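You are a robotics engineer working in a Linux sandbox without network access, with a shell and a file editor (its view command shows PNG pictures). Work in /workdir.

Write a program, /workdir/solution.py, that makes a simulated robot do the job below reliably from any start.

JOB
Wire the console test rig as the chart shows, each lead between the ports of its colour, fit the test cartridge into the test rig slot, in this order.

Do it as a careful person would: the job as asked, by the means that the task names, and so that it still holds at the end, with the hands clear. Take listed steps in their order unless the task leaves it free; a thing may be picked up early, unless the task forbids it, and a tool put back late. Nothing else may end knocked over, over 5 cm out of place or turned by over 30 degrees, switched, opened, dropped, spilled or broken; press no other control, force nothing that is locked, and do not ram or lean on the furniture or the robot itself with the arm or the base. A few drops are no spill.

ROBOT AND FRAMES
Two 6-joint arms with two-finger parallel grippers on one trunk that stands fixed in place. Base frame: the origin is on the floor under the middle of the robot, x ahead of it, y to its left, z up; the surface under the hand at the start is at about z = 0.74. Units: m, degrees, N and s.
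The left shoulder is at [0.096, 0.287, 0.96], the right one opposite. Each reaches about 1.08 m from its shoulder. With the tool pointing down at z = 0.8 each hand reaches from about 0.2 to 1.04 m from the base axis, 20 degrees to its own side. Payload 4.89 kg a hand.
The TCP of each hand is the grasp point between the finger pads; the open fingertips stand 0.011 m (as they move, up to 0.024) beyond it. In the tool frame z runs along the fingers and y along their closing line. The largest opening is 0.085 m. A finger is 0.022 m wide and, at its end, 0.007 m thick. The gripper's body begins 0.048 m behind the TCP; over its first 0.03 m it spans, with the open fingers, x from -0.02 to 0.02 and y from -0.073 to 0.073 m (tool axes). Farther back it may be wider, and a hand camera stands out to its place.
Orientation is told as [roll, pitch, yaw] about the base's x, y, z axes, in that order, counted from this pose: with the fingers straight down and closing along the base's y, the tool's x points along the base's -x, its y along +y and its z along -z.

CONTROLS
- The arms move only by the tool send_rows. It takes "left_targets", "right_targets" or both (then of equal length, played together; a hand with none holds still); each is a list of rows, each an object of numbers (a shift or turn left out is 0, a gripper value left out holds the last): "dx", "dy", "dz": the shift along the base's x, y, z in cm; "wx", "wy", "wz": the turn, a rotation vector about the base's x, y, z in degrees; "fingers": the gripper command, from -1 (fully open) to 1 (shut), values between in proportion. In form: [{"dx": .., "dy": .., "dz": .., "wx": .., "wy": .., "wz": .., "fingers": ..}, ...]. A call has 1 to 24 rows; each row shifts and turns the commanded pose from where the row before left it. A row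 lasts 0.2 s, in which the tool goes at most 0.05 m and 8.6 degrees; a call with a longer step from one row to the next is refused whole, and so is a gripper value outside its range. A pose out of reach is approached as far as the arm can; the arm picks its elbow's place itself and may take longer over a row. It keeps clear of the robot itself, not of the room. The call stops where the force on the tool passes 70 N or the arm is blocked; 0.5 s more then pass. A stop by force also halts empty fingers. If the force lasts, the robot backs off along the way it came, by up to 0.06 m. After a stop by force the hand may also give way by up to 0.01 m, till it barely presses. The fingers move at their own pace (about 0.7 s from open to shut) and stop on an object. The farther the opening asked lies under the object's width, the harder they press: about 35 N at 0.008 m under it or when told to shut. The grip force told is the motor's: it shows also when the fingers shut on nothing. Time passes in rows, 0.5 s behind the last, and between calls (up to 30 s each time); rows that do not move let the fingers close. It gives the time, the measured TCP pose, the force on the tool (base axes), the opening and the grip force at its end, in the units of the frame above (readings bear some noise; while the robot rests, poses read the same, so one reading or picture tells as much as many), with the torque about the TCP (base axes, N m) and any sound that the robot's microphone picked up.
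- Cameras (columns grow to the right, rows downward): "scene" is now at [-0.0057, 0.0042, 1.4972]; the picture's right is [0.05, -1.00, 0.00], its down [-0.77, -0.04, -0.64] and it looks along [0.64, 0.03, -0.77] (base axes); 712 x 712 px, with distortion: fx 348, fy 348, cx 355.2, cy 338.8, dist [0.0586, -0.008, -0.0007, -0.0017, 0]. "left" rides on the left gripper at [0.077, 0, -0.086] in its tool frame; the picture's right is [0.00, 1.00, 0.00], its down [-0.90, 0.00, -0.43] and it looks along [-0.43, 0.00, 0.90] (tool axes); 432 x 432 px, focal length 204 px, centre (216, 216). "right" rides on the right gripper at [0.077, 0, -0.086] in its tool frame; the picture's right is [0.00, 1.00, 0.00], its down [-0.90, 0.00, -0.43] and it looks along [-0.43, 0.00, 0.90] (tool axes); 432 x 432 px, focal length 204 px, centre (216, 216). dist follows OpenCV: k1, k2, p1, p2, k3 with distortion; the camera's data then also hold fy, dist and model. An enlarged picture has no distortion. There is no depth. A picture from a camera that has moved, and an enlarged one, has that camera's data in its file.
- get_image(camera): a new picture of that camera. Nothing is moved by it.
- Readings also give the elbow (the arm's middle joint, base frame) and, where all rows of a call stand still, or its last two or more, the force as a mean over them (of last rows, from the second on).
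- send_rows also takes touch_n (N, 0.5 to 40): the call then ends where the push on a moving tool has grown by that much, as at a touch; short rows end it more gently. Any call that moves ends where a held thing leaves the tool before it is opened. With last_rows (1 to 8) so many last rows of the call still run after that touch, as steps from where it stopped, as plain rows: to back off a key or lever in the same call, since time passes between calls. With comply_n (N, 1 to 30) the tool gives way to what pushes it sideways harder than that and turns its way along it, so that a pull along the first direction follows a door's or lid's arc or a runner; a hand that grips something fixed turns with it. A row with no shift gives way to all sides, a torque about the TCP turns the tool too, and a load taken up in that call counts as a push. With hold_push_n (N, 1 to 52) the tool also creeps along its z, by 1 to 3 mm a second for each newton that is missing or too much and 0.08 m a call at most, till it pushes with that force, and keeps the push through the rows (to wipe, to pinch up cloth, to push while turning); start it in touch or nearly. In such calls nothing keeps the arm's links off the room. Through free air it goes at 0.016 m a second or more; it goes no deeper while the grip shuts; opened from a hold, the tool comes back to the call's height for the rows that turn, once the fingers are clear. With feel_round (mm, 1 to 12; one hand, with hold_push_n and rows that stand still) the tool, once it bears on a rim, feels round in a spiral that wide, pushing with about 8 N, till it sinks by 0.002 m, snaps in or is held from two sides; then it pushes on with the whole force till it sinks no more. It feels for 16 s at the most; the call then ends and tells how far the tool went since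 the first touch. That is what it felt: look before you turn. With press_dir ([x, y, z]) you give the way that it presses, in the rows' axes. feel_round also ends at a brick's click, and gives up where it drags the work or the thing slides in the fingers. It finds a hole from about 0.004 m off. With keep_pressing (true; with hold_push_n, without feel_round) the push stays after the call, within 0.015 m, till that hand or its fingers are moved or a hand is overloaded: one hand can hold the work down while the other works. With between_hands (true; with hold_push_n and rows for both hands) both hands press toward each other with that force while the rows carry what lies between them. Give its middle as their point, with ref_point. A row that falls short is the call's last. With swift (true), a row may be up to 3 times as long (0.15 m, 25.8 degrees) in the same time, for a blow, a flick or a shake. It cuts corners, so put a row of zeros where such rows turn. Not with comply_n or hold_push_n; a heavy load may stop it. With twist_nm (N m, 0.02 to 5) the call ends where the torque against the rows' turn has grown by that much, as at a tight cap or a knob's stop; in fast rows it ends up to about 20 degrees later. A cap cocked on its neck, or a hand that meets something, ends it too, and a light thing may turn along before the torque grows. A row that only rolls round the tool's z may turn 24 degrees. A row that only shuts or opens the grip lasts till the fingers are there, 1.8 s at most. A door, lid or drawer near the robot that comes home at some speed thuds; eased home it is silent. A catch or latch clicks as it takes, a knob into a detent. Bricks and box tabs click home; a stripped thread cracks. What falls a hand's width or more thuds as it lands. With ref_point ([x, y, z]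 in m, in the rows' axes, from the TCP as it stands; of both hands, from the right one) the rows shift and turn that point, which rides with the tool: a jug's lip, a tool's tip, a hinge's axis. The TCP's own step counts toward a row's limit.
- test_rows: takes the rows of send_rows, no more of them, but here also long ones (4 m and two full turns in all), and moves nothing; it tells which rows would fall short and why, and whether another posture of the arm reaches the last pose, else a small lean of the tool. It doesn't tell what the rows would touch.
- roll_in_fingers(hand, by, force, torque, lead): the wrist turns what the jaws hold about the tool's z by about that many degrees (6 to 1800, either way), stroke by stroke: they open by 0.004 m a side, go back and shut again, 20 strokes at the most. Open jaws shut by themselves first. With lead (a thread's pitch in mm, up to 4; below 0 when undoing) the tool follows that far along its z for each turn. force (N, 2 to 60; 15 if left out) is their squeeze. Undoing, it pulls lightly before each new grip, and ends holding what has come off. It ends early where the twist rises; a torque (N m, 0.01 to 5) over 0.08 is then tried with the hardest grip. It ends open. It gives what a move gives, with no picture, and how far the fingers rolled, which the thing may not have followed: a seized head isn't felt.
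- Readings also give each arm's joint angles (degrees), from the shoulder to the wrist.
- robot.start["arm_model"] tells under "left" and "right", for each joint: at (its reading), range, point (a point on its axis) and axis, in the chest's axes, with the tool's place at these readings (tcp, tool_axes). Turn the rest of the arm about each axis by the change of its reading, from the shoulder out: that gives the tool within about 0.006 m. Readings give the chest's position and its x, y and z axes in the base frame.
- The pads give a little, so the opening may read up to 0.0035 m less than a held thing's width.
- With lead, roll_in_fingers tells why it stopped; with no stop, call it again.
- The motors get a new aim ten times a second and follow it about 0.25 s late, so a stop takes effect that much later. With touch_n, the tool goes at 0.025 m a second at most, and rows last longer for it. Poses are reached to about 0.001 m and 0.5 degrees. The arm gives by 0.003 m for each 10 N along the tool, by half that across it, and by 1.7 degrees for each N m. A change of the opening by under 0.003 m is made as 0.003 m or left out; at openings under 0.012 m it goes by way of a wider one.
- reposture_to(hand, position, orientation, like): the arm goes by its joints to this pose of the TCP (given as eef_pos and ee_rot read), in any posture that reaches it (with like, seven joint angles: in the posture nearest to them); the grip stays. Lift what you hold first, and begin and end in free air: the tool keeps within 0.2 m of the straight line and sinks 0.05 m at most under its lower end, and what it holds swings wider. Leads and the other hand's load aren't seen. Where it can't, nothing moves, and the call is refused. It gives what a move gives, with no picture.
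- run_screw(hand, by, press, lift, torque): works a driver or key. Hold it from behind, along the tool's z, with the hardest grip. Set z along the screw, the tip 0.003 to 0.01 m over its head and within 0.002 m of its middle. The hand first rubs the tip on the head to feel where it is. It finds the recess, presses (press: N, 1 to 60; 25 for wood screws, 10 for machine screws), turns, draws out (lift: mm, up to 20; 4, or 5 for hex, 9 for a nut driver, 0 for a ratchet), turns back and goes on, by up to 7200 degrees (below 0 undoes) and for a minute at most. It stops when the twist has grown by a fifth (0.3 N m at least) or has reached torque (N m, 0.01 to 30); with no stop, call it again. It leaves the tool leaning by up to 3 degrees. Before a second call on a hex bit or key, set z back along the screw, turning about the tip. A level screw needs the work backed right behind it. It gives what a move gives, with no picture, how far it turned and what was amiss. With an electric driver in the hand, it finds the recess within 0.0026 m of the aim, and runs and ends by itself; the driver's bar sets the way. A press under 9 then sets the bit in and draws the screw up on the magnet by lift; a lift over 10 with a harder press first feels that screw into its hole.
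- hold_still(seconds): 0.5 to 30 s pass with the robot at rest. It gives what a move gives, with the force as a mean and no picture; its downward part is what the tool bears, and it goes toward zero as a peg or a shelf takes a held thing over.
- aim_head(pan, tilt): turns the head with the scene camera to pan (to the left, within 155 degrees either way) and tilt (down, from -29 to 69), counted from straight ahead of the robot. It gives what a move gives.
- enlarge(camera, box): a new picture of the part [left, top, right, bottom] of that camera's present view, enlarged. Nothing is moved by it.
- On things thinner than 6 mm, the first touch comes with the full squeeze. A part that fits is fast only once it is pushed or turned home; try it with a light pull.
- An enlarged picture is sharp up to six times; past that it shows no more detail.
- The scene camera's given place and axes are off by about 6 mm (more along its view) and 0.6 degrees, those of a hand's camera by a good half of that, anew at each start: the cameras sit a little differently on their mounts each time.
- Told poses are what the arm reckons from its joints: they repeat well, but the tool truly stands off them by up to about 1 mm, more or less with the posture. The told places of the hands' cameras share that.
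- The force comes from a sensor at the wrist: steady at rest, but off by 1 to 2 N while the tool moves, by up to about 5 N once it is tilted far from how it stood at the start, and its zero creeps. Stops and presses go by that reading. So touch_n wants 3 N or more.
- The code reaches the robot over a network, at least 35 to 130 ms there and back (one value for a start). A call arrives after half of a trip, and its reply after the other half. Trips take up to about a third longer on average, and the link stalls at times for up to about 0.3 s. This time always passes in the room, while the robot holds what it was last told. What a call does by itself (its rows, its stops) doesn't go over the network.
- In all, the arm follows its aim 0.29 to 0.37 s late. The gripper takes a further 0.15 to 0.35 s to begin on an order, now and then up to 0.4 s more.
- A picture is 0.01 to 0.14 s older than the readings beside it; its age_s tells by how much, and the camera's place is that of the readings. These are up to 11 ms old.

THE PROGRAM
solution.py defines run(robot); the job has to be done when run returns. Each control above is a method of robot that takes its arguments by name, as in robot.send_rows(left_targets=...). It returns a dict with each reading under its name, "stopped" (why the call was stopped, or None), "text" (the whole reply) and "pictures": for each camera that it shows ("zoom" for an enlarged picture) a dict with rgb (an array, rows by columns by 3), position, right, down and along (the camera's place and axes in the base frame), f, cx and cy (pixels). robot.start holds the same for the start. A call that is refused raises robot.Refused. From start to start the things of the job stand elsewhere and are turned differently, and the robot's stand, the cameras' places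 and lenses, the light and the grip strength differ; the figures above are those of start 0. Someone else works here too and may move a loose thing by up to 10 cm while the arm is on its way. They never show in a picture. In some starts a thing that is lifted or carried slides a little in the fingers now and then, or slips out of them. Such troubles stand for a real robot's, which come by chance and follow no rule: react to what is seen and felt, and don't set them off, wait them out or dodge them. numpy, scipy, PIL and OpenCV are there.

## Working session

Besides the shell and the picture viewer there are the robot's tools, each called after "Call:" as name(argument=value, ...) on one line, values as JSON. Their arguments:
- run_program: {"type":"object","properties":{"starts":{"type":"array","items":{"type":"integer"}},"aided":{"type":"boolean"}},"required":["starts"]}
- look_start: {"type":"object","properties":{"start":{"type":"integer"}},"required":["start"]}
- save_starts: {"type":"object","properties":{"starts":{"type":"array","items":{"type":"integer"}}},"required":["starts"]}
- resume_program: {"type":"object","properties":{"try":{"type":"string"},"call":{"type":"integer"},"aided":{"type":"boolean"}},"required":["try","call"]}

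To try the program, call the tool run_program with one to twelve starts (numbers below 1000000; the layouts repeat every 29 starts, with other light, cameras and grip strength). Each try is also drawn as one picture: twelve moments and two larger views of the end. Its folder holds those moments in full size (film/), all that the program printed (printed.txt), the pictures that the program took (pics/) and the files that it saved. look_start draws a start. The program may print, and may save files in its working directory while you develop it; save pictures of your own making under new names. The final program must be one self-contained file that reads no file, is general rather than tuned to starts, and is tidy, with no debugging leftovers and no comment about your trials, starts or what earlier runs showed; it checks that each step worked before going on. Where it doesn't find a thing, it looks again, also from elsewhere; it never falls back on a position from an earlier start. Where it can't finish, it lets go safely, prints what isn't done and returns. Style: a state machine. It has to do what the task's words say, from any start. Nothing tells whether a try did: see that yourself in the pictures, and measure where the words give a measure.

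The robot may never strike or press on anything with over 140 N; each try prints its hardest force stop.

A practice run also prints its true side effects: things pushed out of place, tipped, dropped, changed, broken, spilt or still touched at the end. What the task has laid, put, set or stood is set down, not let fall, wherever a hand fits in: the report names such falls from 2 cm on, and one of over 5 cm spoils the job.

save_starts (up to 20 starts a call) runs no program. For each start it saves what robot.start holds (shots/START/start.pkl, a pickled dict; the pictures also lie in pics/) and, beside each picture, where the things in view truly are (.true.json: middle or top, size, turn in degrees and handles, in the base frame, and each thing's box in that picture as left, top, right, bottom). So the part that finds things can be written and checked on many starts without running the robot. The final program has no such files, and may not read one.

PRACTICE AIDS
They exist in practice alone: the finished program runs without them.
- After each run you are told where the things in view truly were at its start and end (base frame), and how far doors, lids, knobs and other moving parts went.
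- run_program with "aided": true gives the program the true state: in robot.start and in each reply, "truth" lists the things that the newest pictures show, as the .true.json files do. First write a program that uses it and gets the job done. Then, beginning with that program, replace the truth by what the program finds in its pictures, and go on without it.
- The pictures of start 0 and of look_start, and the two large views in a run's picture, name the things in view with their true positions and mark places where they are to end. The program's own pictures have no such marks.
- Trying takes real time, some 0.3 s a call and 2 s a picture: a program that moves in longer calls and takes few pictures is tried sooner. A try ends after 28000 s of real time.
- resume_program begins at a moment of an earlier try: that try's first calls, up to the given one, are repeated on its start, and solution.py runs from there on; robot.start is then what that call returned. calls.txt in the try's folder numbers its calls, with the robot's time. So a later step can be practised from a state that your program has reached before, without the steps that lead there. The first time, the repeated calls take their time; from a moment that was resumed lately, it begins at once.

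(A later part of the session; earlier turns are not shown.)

View /workdir/tmp/m0.png

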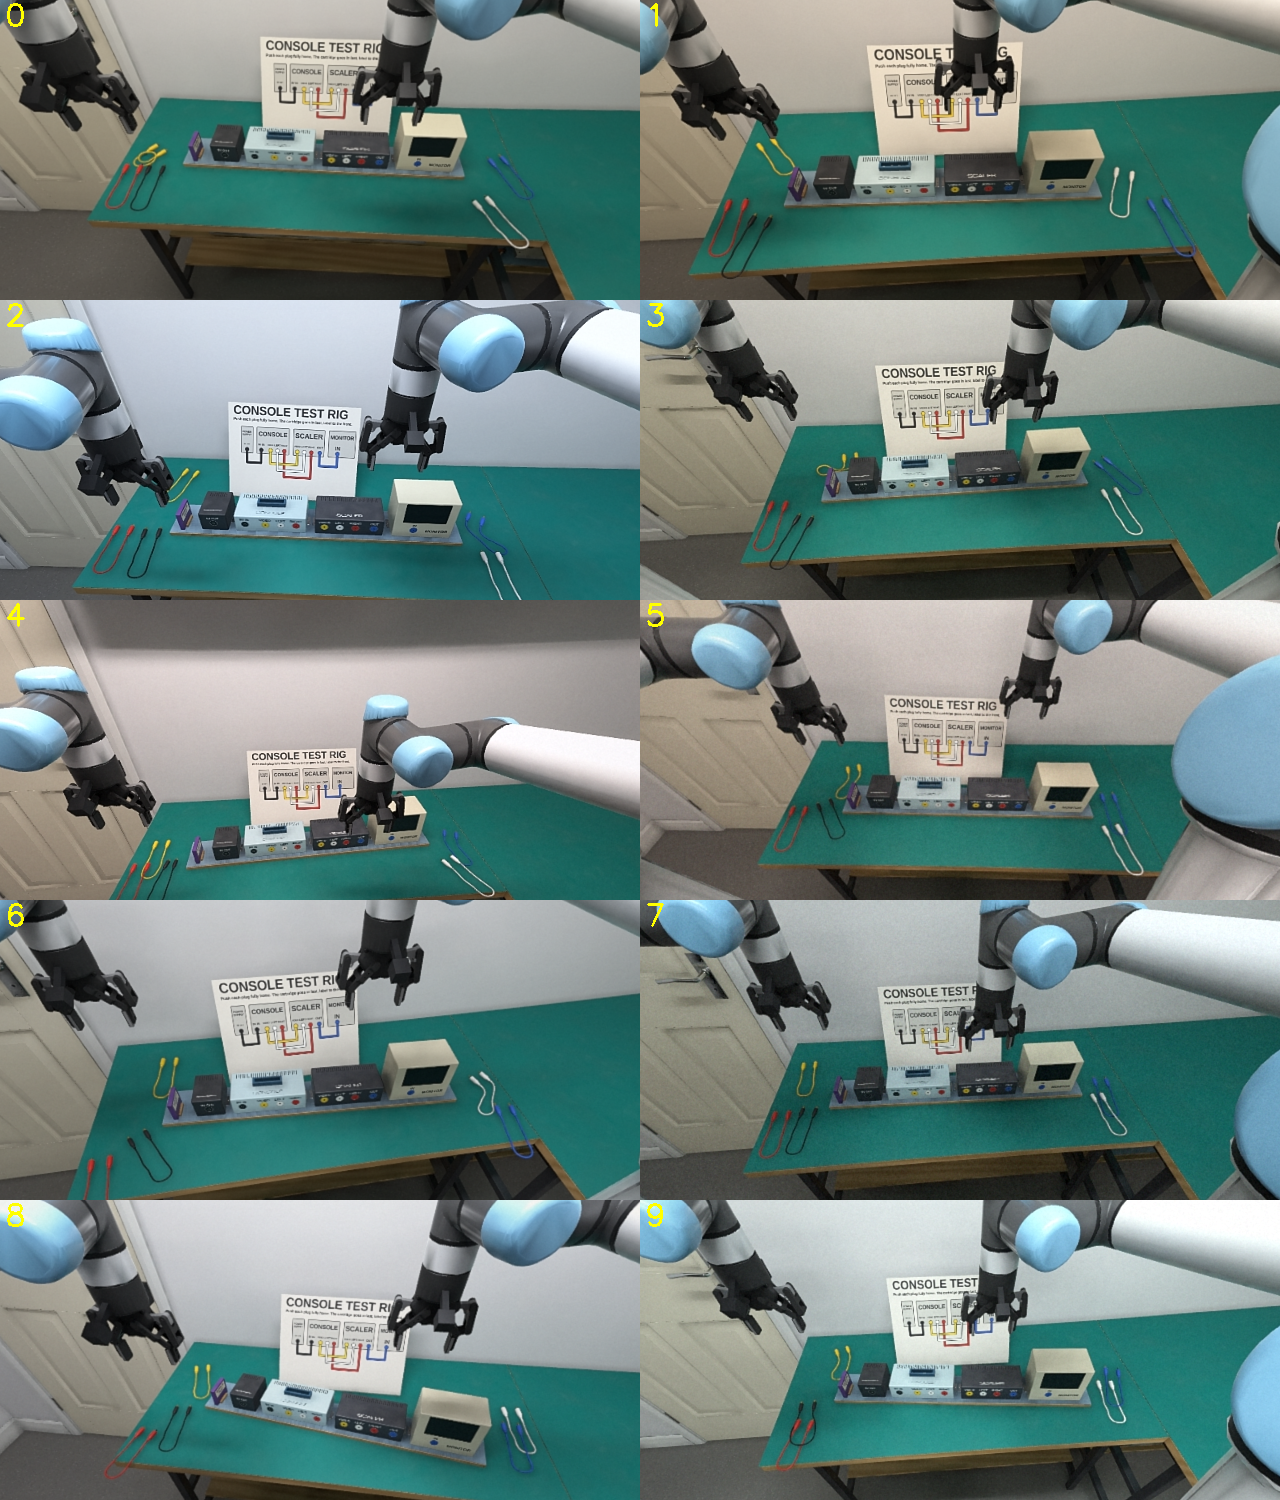

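View /workdir/tmp/m1.png

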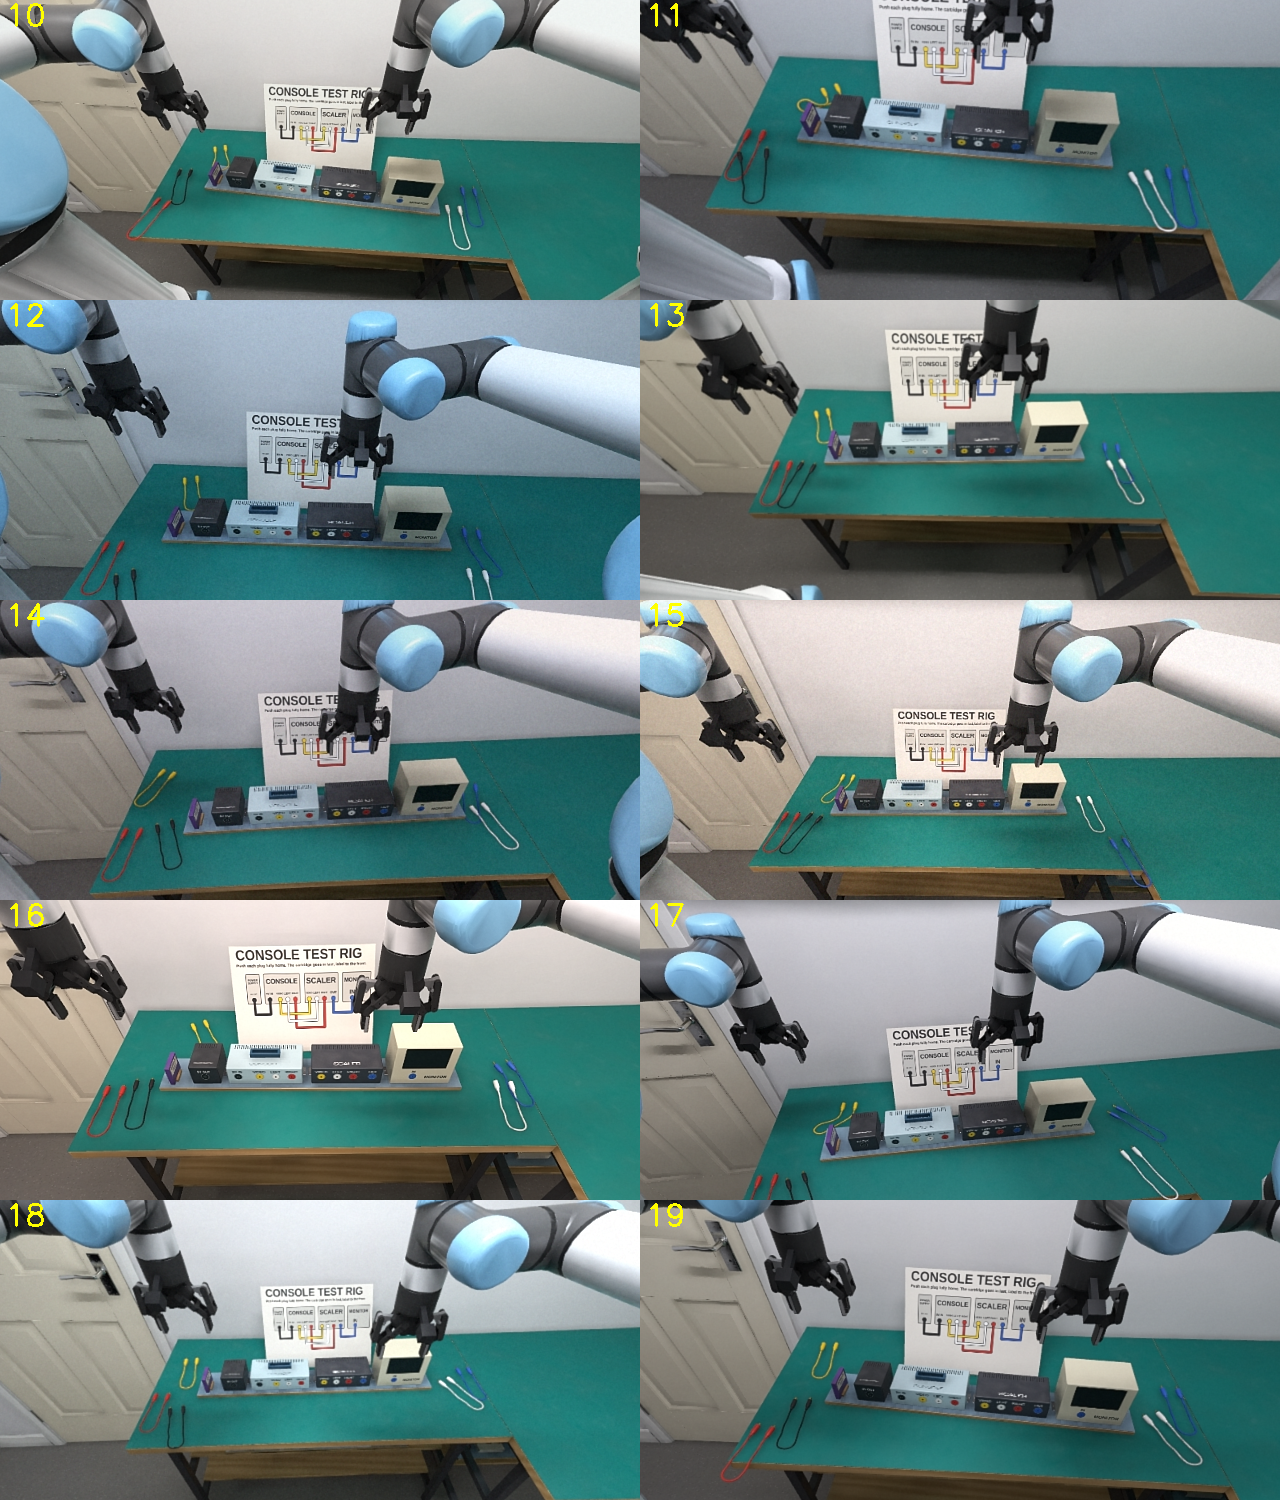

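View /workdir/tmp/m2.png

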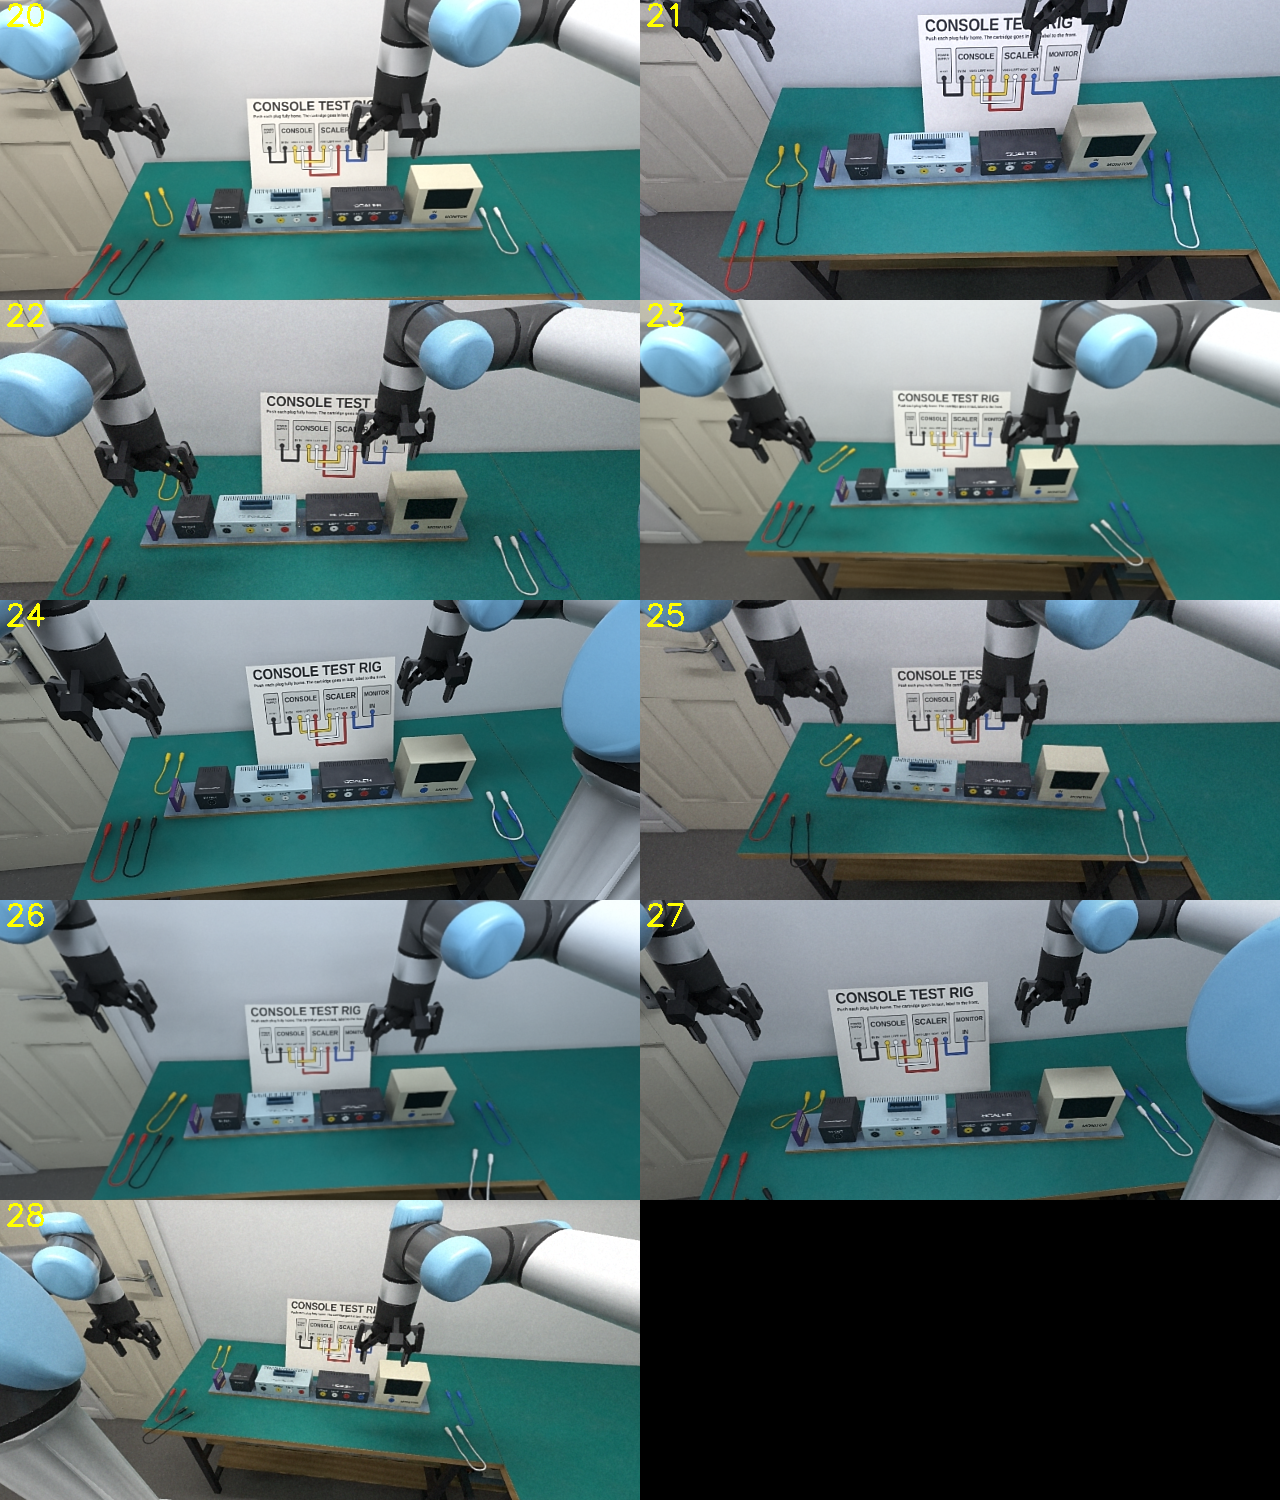

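```bash
cd /workdir; grep -o '{"name": "test cart[^}]*}' shots/14/pics/*.true.json; cat > solution.py <<'E'
import numpy as np, pickle, json
def run(robot):
    print(json.dumps(robot.start.get('truth')))
    rows=[dict(dy=-4,dx=-1) for _ in range(8)]
    r=robot.send_rows(right_targets=rows)
    print(r['text']); print(r.keys()); print(r['pictures'].keys())
    for box in ([290,160,440,270],[215,240,335,320],[310,240,430,320],[410,230,530,320],[135,260,235,350],[500,275,600,385]):
        r=robot.enlarge(camera='scene',box=box)
        p=r['pictures']['zoom']
        print({k:(v if k!='rgb' else v.shape) for k,v in p.items()}, r.get('time_s'))
    print(r['text'])
E
```

```text
shots/14/pics/000_left.true.json:{"name": "test cartridge", "centre": [0.619, 0.318, 0.785], "size": [0.07, 0.012, 0.062], "yaw": 2.0, "tilt": 0, "foot_top_z": [0.754, 0.816], "box": [204, 125, 214, 174]}
shots/14/pics/000_right.true.json:{"name": "test cartridge", "centre": [0.619, 0.318, 0.785], "size": [0.07, 0.012, 0.062], "yaw": 2.0, "tilt": 0, "foot_top_z": [0.754, 0.816], "box": [425, 182, 432, 219]}
shots/14/pics/000_scene.true.json:{"name": "test cartridge", "centre": [0.619, 0.318, 0.785], "size": [0.07, 0.012, 0.062], "yaw": 2.0, "tilt": 0, "foot_top_z": [0.754, 0.816], "box": [228, 328, 242, 359]}
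```

Call:
run_program(starts=[0], aided=true)

```text
start 0: the program ran to its end; ended at 3 s after 7 calls; force stops 0; side effects: none; picture: runs/004_start0/film.png
truly, at the start (base frame, m): patch lead middle [0.655, 0.533, 0.743]; power plug middle [0.749, 0.554, 0.746], turned -90.0 degrees; power plug middle [0.749, 0.512, 0.746], turned -90.0 degrees; patch lead middle [0.656, 0.601, 0.743]; phono plug middle [0.748, 0.622, 0.746], turned -90.0 degrees; phono plug middle [0.748, 0.58, 0.746], turned -90.0 degrees; patch lead middle [0.795, 0.581, 0.746]; phono plug middle [0.848, 0.573, 0.746], turned -125.0 degrees; phono plug middle [0.824, 0.539, 0.746], turned -125.0 degrees; patch lead middle [0.583, -0.475, 0.743]; phono plug middle [0.659, -0.417, 0.746], turned -65.0 degrees; phono plug middle [0.677, -0.455, 0.746], turned -65.0 degrees; patch lead middle [0.756, -0.552, 0.743]; monitor plug middle [0.84, -0.502, 0.746], turned -72.0 degrees; monitor plug middle [0.854, -0.542, 0.746], turned -72.0 degrees; test cartridge middle [0.818, 0.417, 0.785], turned -1.0 degrees
truly, at the end (base frame, m): patch lead middle [0.655, 0.533, 0.743]; power plug middle [0.749, 0.554, 0.746], turned -90.0 degrees; power plug middle [0.749, 0.512, 0.746], turned -90.0 degrees; patch lead middle [0.656, 0.601, 0.743]; phono plug middle [0.748, 0.622, 0.746], turned -90.0 degrees; phono plug middle [0.748, 0.58, 0.746], turned -90.0 degrees; patch lead middle [0.795, 0.581, 0.746]; phono plug middle [0.848, 0.573, 0.746], turned -125.0 degrees; phono plug middle [0.824, 0.539, 0.746], turned -125.0 degrees; patch lead middle [0.583, -0.475, 0.743]; phono plug middle [0.659, -0.417, 0.746], turned -65.0 degrees; phono plug middle [0.677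, -0.455, 0.746], turned -65.0 degrees; patch lead middle [0.756, -0.552, 0.743]; monitor plug middle [0.84, -0.502, 0.746], turned -72.0 degrees; monitor plug middle [0.854, -0.542, 0.746], turned -72.0 degrees; test cartridge middle [0.818, 0.417, 0.785], turned -1.0 degrees
ht_ft_torque: [-0.04, 0.09, -0.02]
right_gripper_width: 0.0853
right_grip_force: 0.1
right_joint angles: [-20.0, -14.2, 0.0, 107.9, 93.7, 89.8, -20.0]
right_elbow: [-0.036, -0.3781, 1.3721]
right joints allow a turn about the tool's z of: [190.0, -150.0]
chest position: [0.0, -0.0001, 0.96]
chest axes: [[1.0, -0.0001, 0.0], [0.0001, 1.0, 0.0001], [0.0, -0.0001, 1.0]]
head pan, tilt: [3.0, 50.3]
dict_keys(['stopped', 'text', 'time_s', 'left_eef_pos', 'left_ee_rot', 'left_force', 'left_ft_torque', 'left_gripper_width', 'left_grip_force', 'left_joint angles', 'left_elbow', 'right_eef_pos', 'right_ee_rot', 'right_force', 'right_ft_torque', 'right_gripper_width', 'right_grip_force', 'right_joint angles', 'right_elbow', "right joints allow a turn about the tool's z of", 'chest position', 'chest axes', 'head pan, tilt', 'truth', 'pictures'])
dict_keys([])
{'position': array([-0.0057,  0.0042,  1.4972]), 'right': array([ 0.0517, -0.9987,  0.    ]), 'down': array([-0.7687, -0.0398, -0.6383]), 'along': array([ 0.6375,  0.033 , -0.7698]), 'f': 1660.5, 'cx': 309.2, 'cy': 939.1, 'age_s': 0.042, 'rgb': (712, 712, 3)} None
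{'position': array([-0.0057,  0.0042,  1.4972]), 'right': array([ 0.0517, -0.9987,  0.    ]), 'down': array([-0.7687, -0.0398, -0.6383]), 'along': array([ 0.6375,  0.033 , -0.7698]), 'f': 2090.2, 'cx': 832.5, 'cy': 706.6, 'age_s': 0.025, 'rgb': (712, 712, 3)} None
{'position': array([-0.0057,  0.0042,  1.4972]), 'right': array([ 0.0517, -0.9987,  0.    ]), 'down': array([-0.7687, -0.0398, -0.6383]), 'along': array([ 0.6375,  0.033 , -0.7698]), 'f': 2067.8, 'cx': 268.1, 'cy': 703.6, 'age_s': 0.029, 'rgb': (712, 712, 3)} None
{'position': array([-0.0057,  0.0042,  1.4972]), 'right': array([ 0.0517, -0.9987,  0.    ]), 'down': array([-0.7687, -0.0398, -0.6383]), 'along': array([ 0.6375,  0.033 , -0.7698]), 'f': 2095.9, 'cx': -328.5, 'cy': 736.8, 'age_s': 0.056, 'rgb': (712, 712, 3)} None
{'position': array([-0.0057,  0.0042,  1.4972]), 'right': array([ 0.0517, -0.9987,  0.    ]), 'down': array([-0.7687, -0.0398, -0.6383]), 'along': array([ 0.6375,  0.033 , -0.7698]), 'f': 2575.2, 'cx': 1590.9, 'cy': 602.9, 'age_s': 0.039, 'rgb': (712, 712, 3)} None
{'position': array([-0.0057,  0.0042,  1.4972]), 'right': array([ 0.0517, -0.9987,  0.    ]), 'down': array([-0.7687, -0.0398, -0.6383]), 'along': array([ 0.6375,  0.033 , -0.7698]), 'f': 2273.5, 'cx': -894.7, 'cy': 412.3, 'age_s': 0.033, 'rgb': (712, 712, 3)} None
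6.53 times; it has an f, cx and cy of its own
```

```bash
cd /workdir; ls -R runs/004_start0; cat runs/004_start0/printed.txt | head -c 5000; cat runs/004_start0/calls.txt; python3 -c "
import cv2,glob,numpy as np
f=sorted(glob.glob('runs/004_start0/pics/*zoom*.png'))
ims=[cv2.imread(x) for x in f]
cv2.imwrite('tmp/a.png',np.vstack([np.hstack(ims[0:2]),np.hstack(ims[2:4])]))
cv2.imwrite('tmp/b.png',np.hstack(ims[4:6]))
"
```

```text
runs/004_start0:
calls.txt
film
film.png
pics
printed.txt
solution.py

runs/004_start0/film:
00_0s.png
01_0s.png
02_0s.png
03_0s.png
04_0s.png
05_0s.png
06_3s.png
07_3s.png
08_3s.png
09_3s.png
10_3s.png
11_3s.png

runs/004_start0/pics:
000_left.json
000_left.png
000_right.json
000_right.png
000_scene.json
000_scene.png
002_zoom.json
002_zoom.png
003_zoom.json
003_zoom.png
004_zoom.json
004_zoom.png
005_zoom.json
005_zoom.png
006_zoom.json
006_zoom.png
007_zoom.json
007_zoom.png
[{"name": "patch lead", "centre": [0.655, 0.533, 0.743], "corners": [[0.598, 0.549, 0.742], [0.596, 0.516, 0.742], [0.727, 0.512, 0.746], [0.727, 0.554, 0.746]], "top_z": 0.746}, {"name": "power plug", "centre": [0.749, 0.554, 0.746], "size": [0.012, 0.012, 0.046], "yaw": -90.0, "tilt": 90, "foot_top_z": [0.74, 0.752]}, {"name": "power plug", "centre": [0.749, 0.512, 0.746], "size": [0.012, 0.012, 0.046], "yaw": -90.0, "tilt": 90, "foot_top_z": [0.74, 0.752]}, {"name": "patch lead", "centre": [0.656, 0.601, 0.743], "corners": [[0.603, 0.618, 0.742], [0.602, 0.583, 0.742], [0.727, 0.58, 0.746], [0.727, 0.622, 0.746]], "top_z": 0.746}, {"name": "phono plug", "centre": [0.748, 0.622, 0.746], "size": [0.012, 0.012, 0.045], "yaw": -90.0, "tilt": 90, "foot_top_z": [0.74, 0.752]}, {"name": "phono plug", "centre": [0.748, 0.58, 0.746], "size": [0.012, 0.012, 0.045], "yaw": -90.0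, "tilt": 90, "foot_top_z": [0.74, 0.752]}, {"name": "patch lead", "centre": [0.795, 0.581, 0.746], "corners": [[0.766, 0.58, 0.742], [0.805, 0.549, 0.75], [0.831, 0.586, 0.746], [0.781, 0.611, 0.742]], "top_z": 0.754}, {"name": "phono plug", "centre": [0.848, 0.573, 0.746], "size": [0.012, 0.012, 0.045], "yaw": -125.0, "tilt": 90, "foot_top_z": [0.74, 0.752]}, {"name": "phono plug", "centre": [0.824, 0.539, 0.746], "size": [0.012, 0.012, 0.045], "yaw": -125.0, "tilt": 90, "foot_top_z": [0.74, 0.753]}, {"name": "patch lead", "centre": [0.583, -0.475, 0.743], "corners": [[0.525, -0.485, 0.742], [0.537, -0.515, 0.742], [0.657, -0.464, 0.746], [0.64, -0.426, 0.746]], "top_z": 0.746}, {"name": "phono plug", "centre": [0.659, -0.417, 0.746], "size": [0.012, 0.012, 0.045], "yaw": -65.0, "tilt": 90, "foot_top_z": [0.74, 0.752]}, {"name": "phono plug", "centre": [0.677, -0.455, 0.746], "size": [0.012, 0.012, 0.045], "yaw": -65.0, "tilt": 90, "foot_top_z": [0.74, 0.753]}, {"name": "patch lead", "centre": [0.756, -0.552, 0.743], "corners": [[0.698, -0.55, 0.742], [0.707, -0.584, 0.742], [0.831, -0.55, 0.746], [0.818, -0.51, 0.746]], "top_z": 0.746}, {"name": "monitor plug", "centre": [0.84, -0.502, 0.746], "size": [0.012, 0.012, 0.05], "yaw": -72.0, "tilt": 90, "foot_top_z": [0.74, 0.752]}, {"name": "monitor plug", "centre": [0.854, -0.542, 0.746], "size": [0.012, 0.012, 0.05], "yaw": -72.0, "tilt": 90, "foot_top_z": [0.74, 0.752]}, {"name": "test cartridge", "centre": [0.818, 0.417, 0.785], "size": [0.07, 0.012, 0.062], "yaw": -1.0, "tilt": 0, "foot_top_z": [0.754, 0.816]}]
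time_s: 2.4
left_eef_pos: [0.4707, 0.3912, 1.1264]
left_ee_rot: [0.2, 0.0, -0.1]
left_force: [-0.2, 0.1, -0.2]
left_ft_torque: [-0.03, -0.03, -0.01]
left_gripper_width: 0.0853
left_grip_force: 0.1
left_joint angles: [-14.9, -14.0, 0.0, 104.6, 90.7, 90.2, -14.9]
left_elbow: [-0.037, 0.3871, 1.3721]
right_eef_pos: [0.4696, -0.4255, 1.1048]
right_ee_rot: [0.2, -0.1, 0.0]
right_force: [0.5, 0.2, 0.2]
right_ft_torque: [-0.04, 0.09, -0.02]
right_gripper_width: 0.0853
right_grip_force: 0.1
right_joint angles: [-20.0, -14.2, 0.0, 107.9, 93.7, 89.8, -20.0]
right_elbow: [-0.036, -0.3781, 1.3721]
right joints allow a turn about the tool's z of: [190.0, -150.0]
chest position: [0.0, -0.0001, 0.96]
chest axes: [[1.0, -0.0001, 0.0], [0.0001, 1.0, 0.0001], [0.0, -0.0001, 1.0]]
head pan, tilt: [3.0, 50.3]
dict_keys(['stopped', 'text', 'time_s', 'left_eef_pos', 'left_ee_rot', 'left_force', 'left_ft_torque', 'left_gripper_width', 'left_grip_force', 'left_joint angles', 'left_elbow', 'right_eef_pos', 'right_ee_rot', 'right_force', 'right_ft_torque', 'right_gripper_width', 'right_grip_force', 'right_joint angles', 'right_elbow', "right joints allow a turn about the tool's z of", 'chest position', 'chest axes', 'head pan, tilt', 'truth', 'pictures'])
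dict_keys([])
{'position': array([-0.0057,  0.0042,  1.4972]), 'right': array([ 0.0517, -0.9987,  0.    ]), 'down': array([-0.7687, -0.0398, -0.6383]), 'along': array([ 0.6375,  0.033 , -0.7698]), 'f': 1660.5, 'cx': 309.2, 'cy': 939.1, 'age_s': 0.042, 'rgb': (712, 712, 3)} None
{'position': array([-0.0057,  0.0042,  1.4972]), 'right': array([ 0.0517, -0.9987,  0.    ]), 'down': array([-0.7687, -0.0398, -0.6383]), 'along': array([ 0.6375,  0.033 , -0.7698]), 'f': 2090.2, 'cx': 832.5, 'cy': 706.6, 'age_s': 0.025, 'rgb': (712, 712, 3)} None
{'position': array([-0.0057,  0.0042,  1.4972]), 'right': array([ 0.0517, -0.9987,  0.    ]), 'down': array([-0.7687, -0.0398, -0.6383]), 'along': array([ 0.6375,  0.033 , -0.7698]), 'f': 2067.8, 'cx': 268.1, 'cy': 703.6, 'age_s': 0.029, 'rgb': (712, 712, 3)} None
{'position': array([-0.0057,  0.0042,  1.4972]), 'right': array([ 0.0517, -0.9987,  0.    ]), 'down': array([-0.7687, -0.0398, -0.6383]), 'along': array([ 0.6375,  0.033 , -0.7698]), 'f': 2095.9, 'cx': -328.5, 'cy': 736.8, 'age_s': 0.056, 'rgb': (712, 712, 3)} None
{'position': array([-0.0057,  0.0042,  1.4972]), 'right': array([ 0.0517, -0.9987,  0.    ]), 'down': array([-0.7687, -0.0398, -0.6383]), 'along': array([ 0.6375,  0.033 , -0.7698]), 'f': 2575.2, 'cx'1 2.4 s send_rows
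2 2.5 s enlarge
3 2.7 s enlarge
4 2.9 s enlarge
5 3.0 s enlarge
6 3.2 s enlarge
7 3.3 s enlarge
```

View /workdir/tmp/a.png

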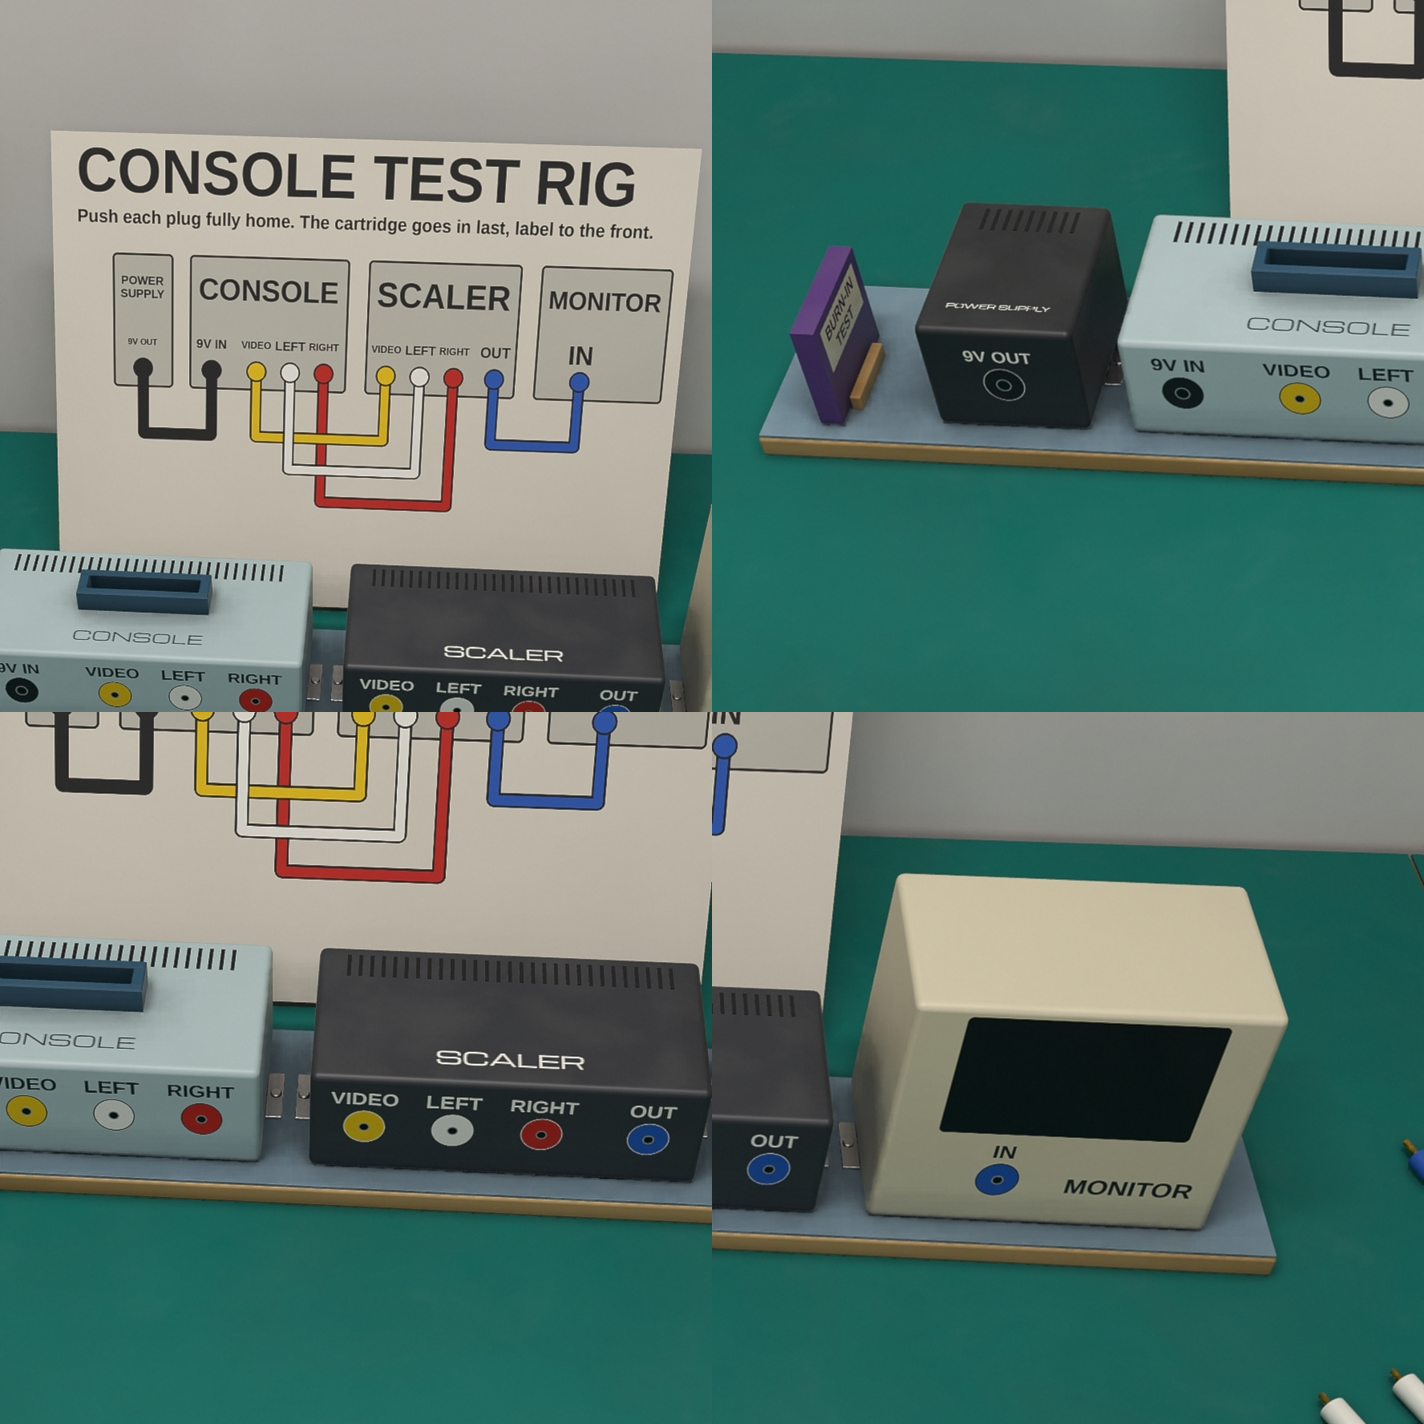

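View /workdir/tmp/b.png

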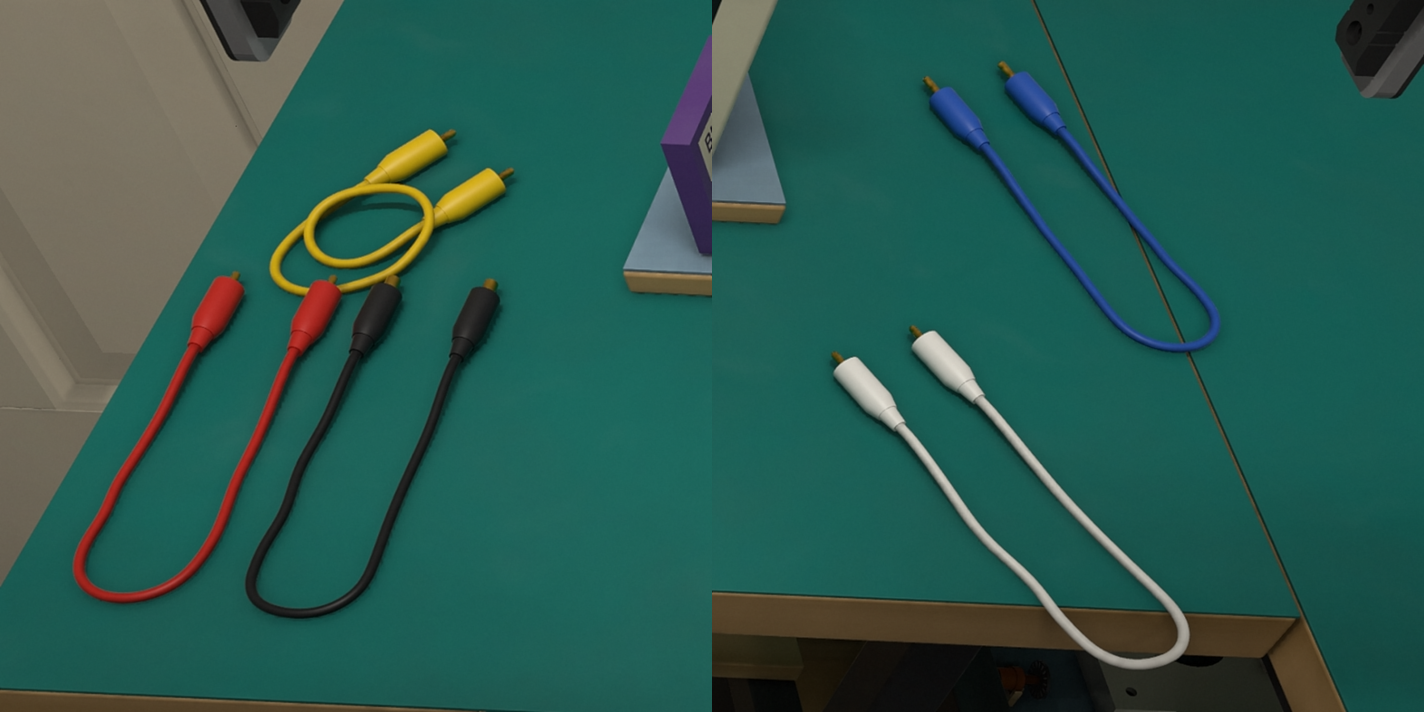

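View /workdir/runs/004_start0/film.png

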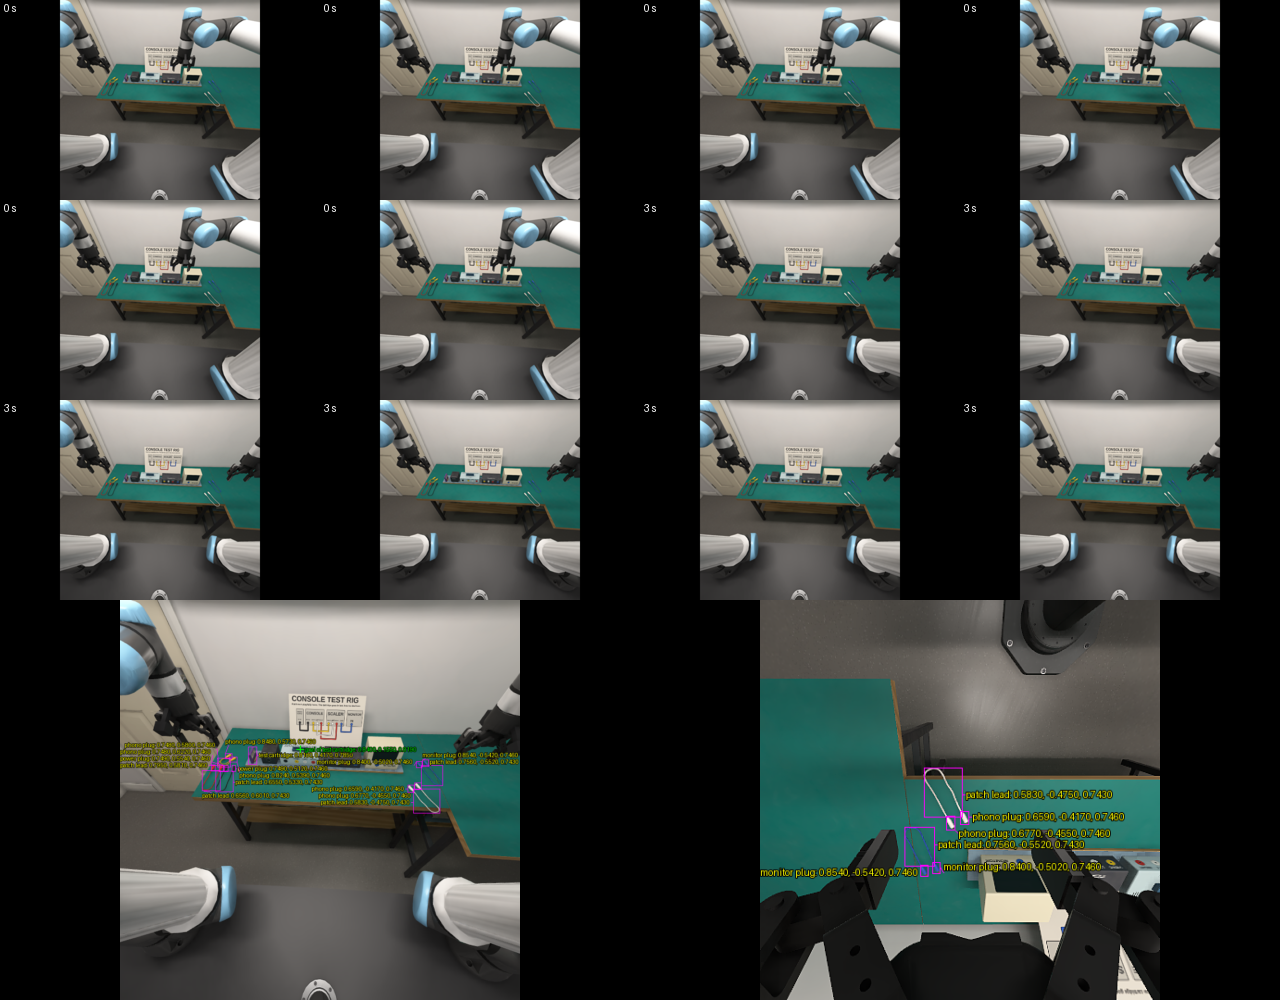

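```bash
cd /workdir; mkdir -p dev; cat > dev/base.py <<'E'
import numpy as np, json, pickle, cv2
from scipy.spatial.transform import Rotation as Rot
DOWN = np.diag([-1.0, 1.0, -1.0])
def rot(yaw=0, pitch=0, roll=0):
    """pitch>0: fingers lean forward"""
    return Rot.from_euler('xyz', [roll, -pitch, yaw], degrees=True).as_matrix() @ DOWN
class Bot:
    def __init__(s, robot):
        s.r = robot; s.last = robot.start
    def upd(s, r):
        if 'left_eef_pos' in r: s.last = r
        return r
    def pose(s, h):
        return np.array(s.last[h+'_eef_pos']), Rot.from_euler('xyz', s.last[h+'_ee_rot'], degrees=True).as_matrix() @ DOWN
    def rows(s, h, p, R=None, step=0.04, astep=8, fingers=None):
        p0, R0 = s.pose(h)
        d = np.array(p) - p0
        w = np.zeros(3) if R is None else Rot.from_matrix(R @ R0.T).as_rotvec(degrees=True)
        n = int(max(1, np.ceil(np.linalg.norm(d)/step), np.ceil(np.linalg.norm(w)/astep)))
        row = dict(zip(['dx','dy','dz','wx','wy','wz'], map(float, np.r_[d*100, w]/n)))
        if fingers is not None: row['fingers'] = fingers
        return [dict(row) for _ in range(n)]
    def send(s, h, rows, **kw):
        for i in range(0, len(rows), 24):
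            r = s.upd(s.r.send_rows(**{h+'_targets': rows[i:i+24]}, **kw))
            if r['stopped']:
                print('STOP', r['stopped']); break
        return r
    def move(s, h, p, R=None, step=0.04, fingers=None, **kw):
        return s.send(h, s.rows(h, p, R, step, fingers=fingers), **kw)
    def grip(s, h, width):
        return s.send(h, [dict(fingers=float(np.clip(1-2*width/0.085,-1,1)))])
    def show(s, h, tag=''):
        l = s.last
        print(tag, l['time_s'], l[h+'_eef_pos'], l[h+'_ee_rot'], 'F', l[h+'_force'], 'T', l[h+'_ft_torque'], 'w', l[h+'_gripper_width'], l[h+'_grip_force'], l.get('sound',''))
    def pic(s, c):
        r = s.r.get_image(camera=c); s.truth = r.get('truth'); return r['pictures'][c]
    def zoom(s, c, box):
        r = s.r.enlarge(camera=c, box=[float(b) for b in box]); s.truth = r.get('truth'); return r['pictures']['zoom']
    def cam(s, h):
        p, R = s.pose(h)
        return dict(position=p+R@[0.0762,0,-0.0864], right=R@[0,1,0], down=R@[-0.9028,0,-0.43], along=R@[-0.43,0,0.9028], f=203.9, cx=216, cy=216)
    def zoom_at(s, c, P, size):
        cam = s.r.start['pictures']['scene'] if c=='scene' else s.cam(c)
        u = proj(cam, P); W = 712 if c=='scene' else 432
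        u = np.clip(u, size/2, W-size/2)
        return s.zoom(c, [u[0]-size/2, u[1]-size/2, u[0]+size/2, u[1]+size/2])
def proj(c, P):
    d = np.asarray(P) - c['position']; z = d@c['along']
    return np.stack([c['cx']+c['f']*(d@c['right'])/z, c['cy']+c['f']*(d@c['down'])/z], -1)
E
cat > dev/e1.py <<'E'
def run(robot):
    b=Bot(robot)
    b.move('right',[0.5,-0.45,1.1])
    for y in (0.28,0.13,0.0):
        b.move('left',[0.70,y,0.88],rot(0,20)); b.show('left')
        b.pic('left'); b.zoom_at('left',[0.79,y,0.78],216)
    b.move('left',[0.70,0.0,0.95],rot(0,0))
    b.move('left',[0.84,0.155,0.92],rot(0,0)); b.pic('left'); b.zoom_at('left',[0.84,0.155,0.82],160)
    b.move('left',[0.80,0.38,0.92],rot(0,0)); b.pic('left'); b.zoom_at('left',[0.818,0.417,0.785],160)
    b.move('left',[0.75,0.533,0.81],rot(0,0)); b.pic('left'); b.zoom_at('left',[0.749,0.533,0.746],160)
    b.move('left',[0.6,0.4,1.0],rot(0,0))
    for y in (0.0,-0.12,-0.25):
        b.move('right',[0.66,y,0.95],rot(0,20))
        b.move('right',[0.70,y,0.88],rot(0,20)); b.show('right')
        b.pic('right'); b.zoom_at('right',[0.79,y,0.78],216)
    # look at the other hand
    b.move('right',[0.55,-0.25,0.95],rot(90,30)); b.show('right')
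    b.move('left',[0.55,0.05,0.85],rot(0,0),fingers=0.7); b.show('left')
    b.pic('right'); b.zoom_at('right',[0.55,0.05,0.95],216)
    b.zoom_at('right',[0.55,0.05,0.88],100)
    print(b.last['text'])
E
cat dev/base.py dev/e1.py > solution.py
```

```text
(no output)
```

Call:
run_program(starts=[0], aided=true)

```text
start 0: the program ran to its end; ended at 38 s after 38 calls; force stops 0; side effects: none; picture: runs/005_start0/film.png
truly, at the start (base frame, m): patch lead middle [0.655, 0.533, 0.743]; power plug middle [0.749, 0.554, 0.746], turned -90.0 degrees; power plug middle [0.749, 0.512, 0.746], turned -90.0 degrees; patch lead middle [0.656, 0.601, 0.743]; phono plug middle [0.748, 0.622, 0.746], turned -90.0 degrees; phono plug middle [0.748, 0.58, 0.746], turned -90.0 degrees; patch lead middle [0.795, 0.581, 0.746]; phono plug middle [0.848, 0.573, 0.746], turned -125.0 degrees; phono plug middle [0.824, 0.539, 0.746], turned -125.0 degrees; patch lead middle [0.583, -0.475, 0.743]; phono plug middle [0.659, -0.417, 0.746], turned -65.0 degrees; phono plug middle [0.677, -0.455, 0.746], turned -65.0 degrees; patch lead middle [0.756, -0.552, 0.743]; monitor plug middle [0.84, -0.502, 0.746], turned -72.0 degrees; monitor plug middle [0.854, -0.542, 0.746], turned -72.0 degrees; test cartridge middle [0.818, 0.417, 0.785], turned -1.0 degrees
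truly, at the end (base frame, m): patch lead middle [0.655, 0.533, 0.743]; power plug middle [0.749, 0.554, 0.746], turned -90.0 degrees; power plug middle [0.749, 0.512, 0.746], turned -90.0 degrees; patch lead middle [0.656, 0.601, 0.743]; phono plug middle [0.748, 0.622, 0.746], turned -90.0 degrees; phono plug middle [0.748, 0.58, 0.746], turned -90.0 degrees; patch lead middle [0.795, 0.581, 0.746]; phono plug middle [0.848, 0.573, 0.746], turned -125.0 degrees; phono plug middle [0.824, 0.539, 0.746], turned -125.0 degrees; patch lead middle [0.583, -0.475, 0.743]; phono plug middle [0.659, -0.417, 0.746], turned -65.0 degrees; phono plug middle [0.677, -0.455, 0.746], turned -65.0 degrees; patch lead middle [0.756, -0.552, 0.743]; test cartridge middle [0.818, 0.417, 0.785], turned -1.0 degrees; test rig slot middle [0.84, 0.155, 0.823], turned -91.0 degrees; console test rig middle [0.831, 0.025, 0.814], turned -91.0 degrees
 5.3 [0.7, 0.2794, 0.8791] [-0.1, -19.7, 0.2] F [0.2, 0.1, 0.6] T [0.01, 0.06, 0.0] w 0.0853 0.0 
 7.2 [0.7, 0.1305, 0.88] [0.2, -20.3, -0.2] F [0.0, -0.1, 0.0] T [0.02, 0.02, -0.01] w 0.0853 0.1 
 9.2 [0.7001, -0.0, 0.8804] [-0.1, -19.9, 0.0] F [0.1, -0.5, -0.2] T [0.07, 0.03, 0.02] w 0.0853 0.0 
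 24.8 [0.6998, 0.0005, 0.8804] [0.3, -20.2, 0.2] F [1.9, 0.4, 1.2] T [-0.07, 0.24, -0.02] w 0.0853 0.1 
 28.0 [0.6998, -0.1193, 0.8804] [-0.2, -19.8, 0.0] F [1.1, 0.4, 0.6] T [-0.07, 0.12, -0.01] w 0.0853 0.1 
 31.3 [0.7007, -0.2503, 0.8799] [0.0, -19.8, 0.0] F [1.4, 1.1, 0.5] T [-0.18, 0.16, -0.03] w 0.0853 0.0 
 34.9 [0.5492, -0.2501, 0.9498] [-0.2, -29.9, 90.1] F [-0.9, -0.1, -1.5] T [0.14, -0.15, -0.06] w 0.0853 0.0 
 37.7 [0.55, 0.0499, 0.8501] [0.1, 0.1, 0.1] F [-0.5, 0.3, -0.3] T [-0.06, -0.05, 0.0] w 0.0125 0.1 
time_s: 37.7
left_eef_pos: [0.55, 0.0499, 0.8501]
left_ee_rot: [0.1, 0.1, 0.1]
left_force: [-0.5, 0.3, -0.3]
left_ft_torque: [-0.06, -0.05, 0.0]
left_gripper_width: 0.0125
left_grip_force: 0.1
left_joint angles: [24.5, 27.2, 0.0, 101.6, 128.7, 90.1, 24.5]
left_elbow: [0.234, 0.3331, 1.338]
right_eef_pos: [0.5493, -0.2501, 0.9495]
right_ee_rot: [-0.1, -29.9, 90.0]
right_force: [-0.3, -0.5, -1.2]
right_ft_torque: [0.15, -0.09, -0.02]
right_gripper_width: 0.0853
right_grip_force: 0.1
right_joint angles: [-10.1, 6.0, 0.0, 117.0, 117.4, 60.6, -101.5]
right_elbow: [0.1052, -0.421, 1.3829]
left joints allow a turn about the tool's z of: [200.0, -150.0]
chest position: [0.0, -0.0001, 0.96]
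chest axes: [[1.0, -0.0001, 0.0], [0.0001, 1.0, 0.0001], [0.0, -0.0001, 1.0]]
head pan, tilt: [3.0, 50.3]
```

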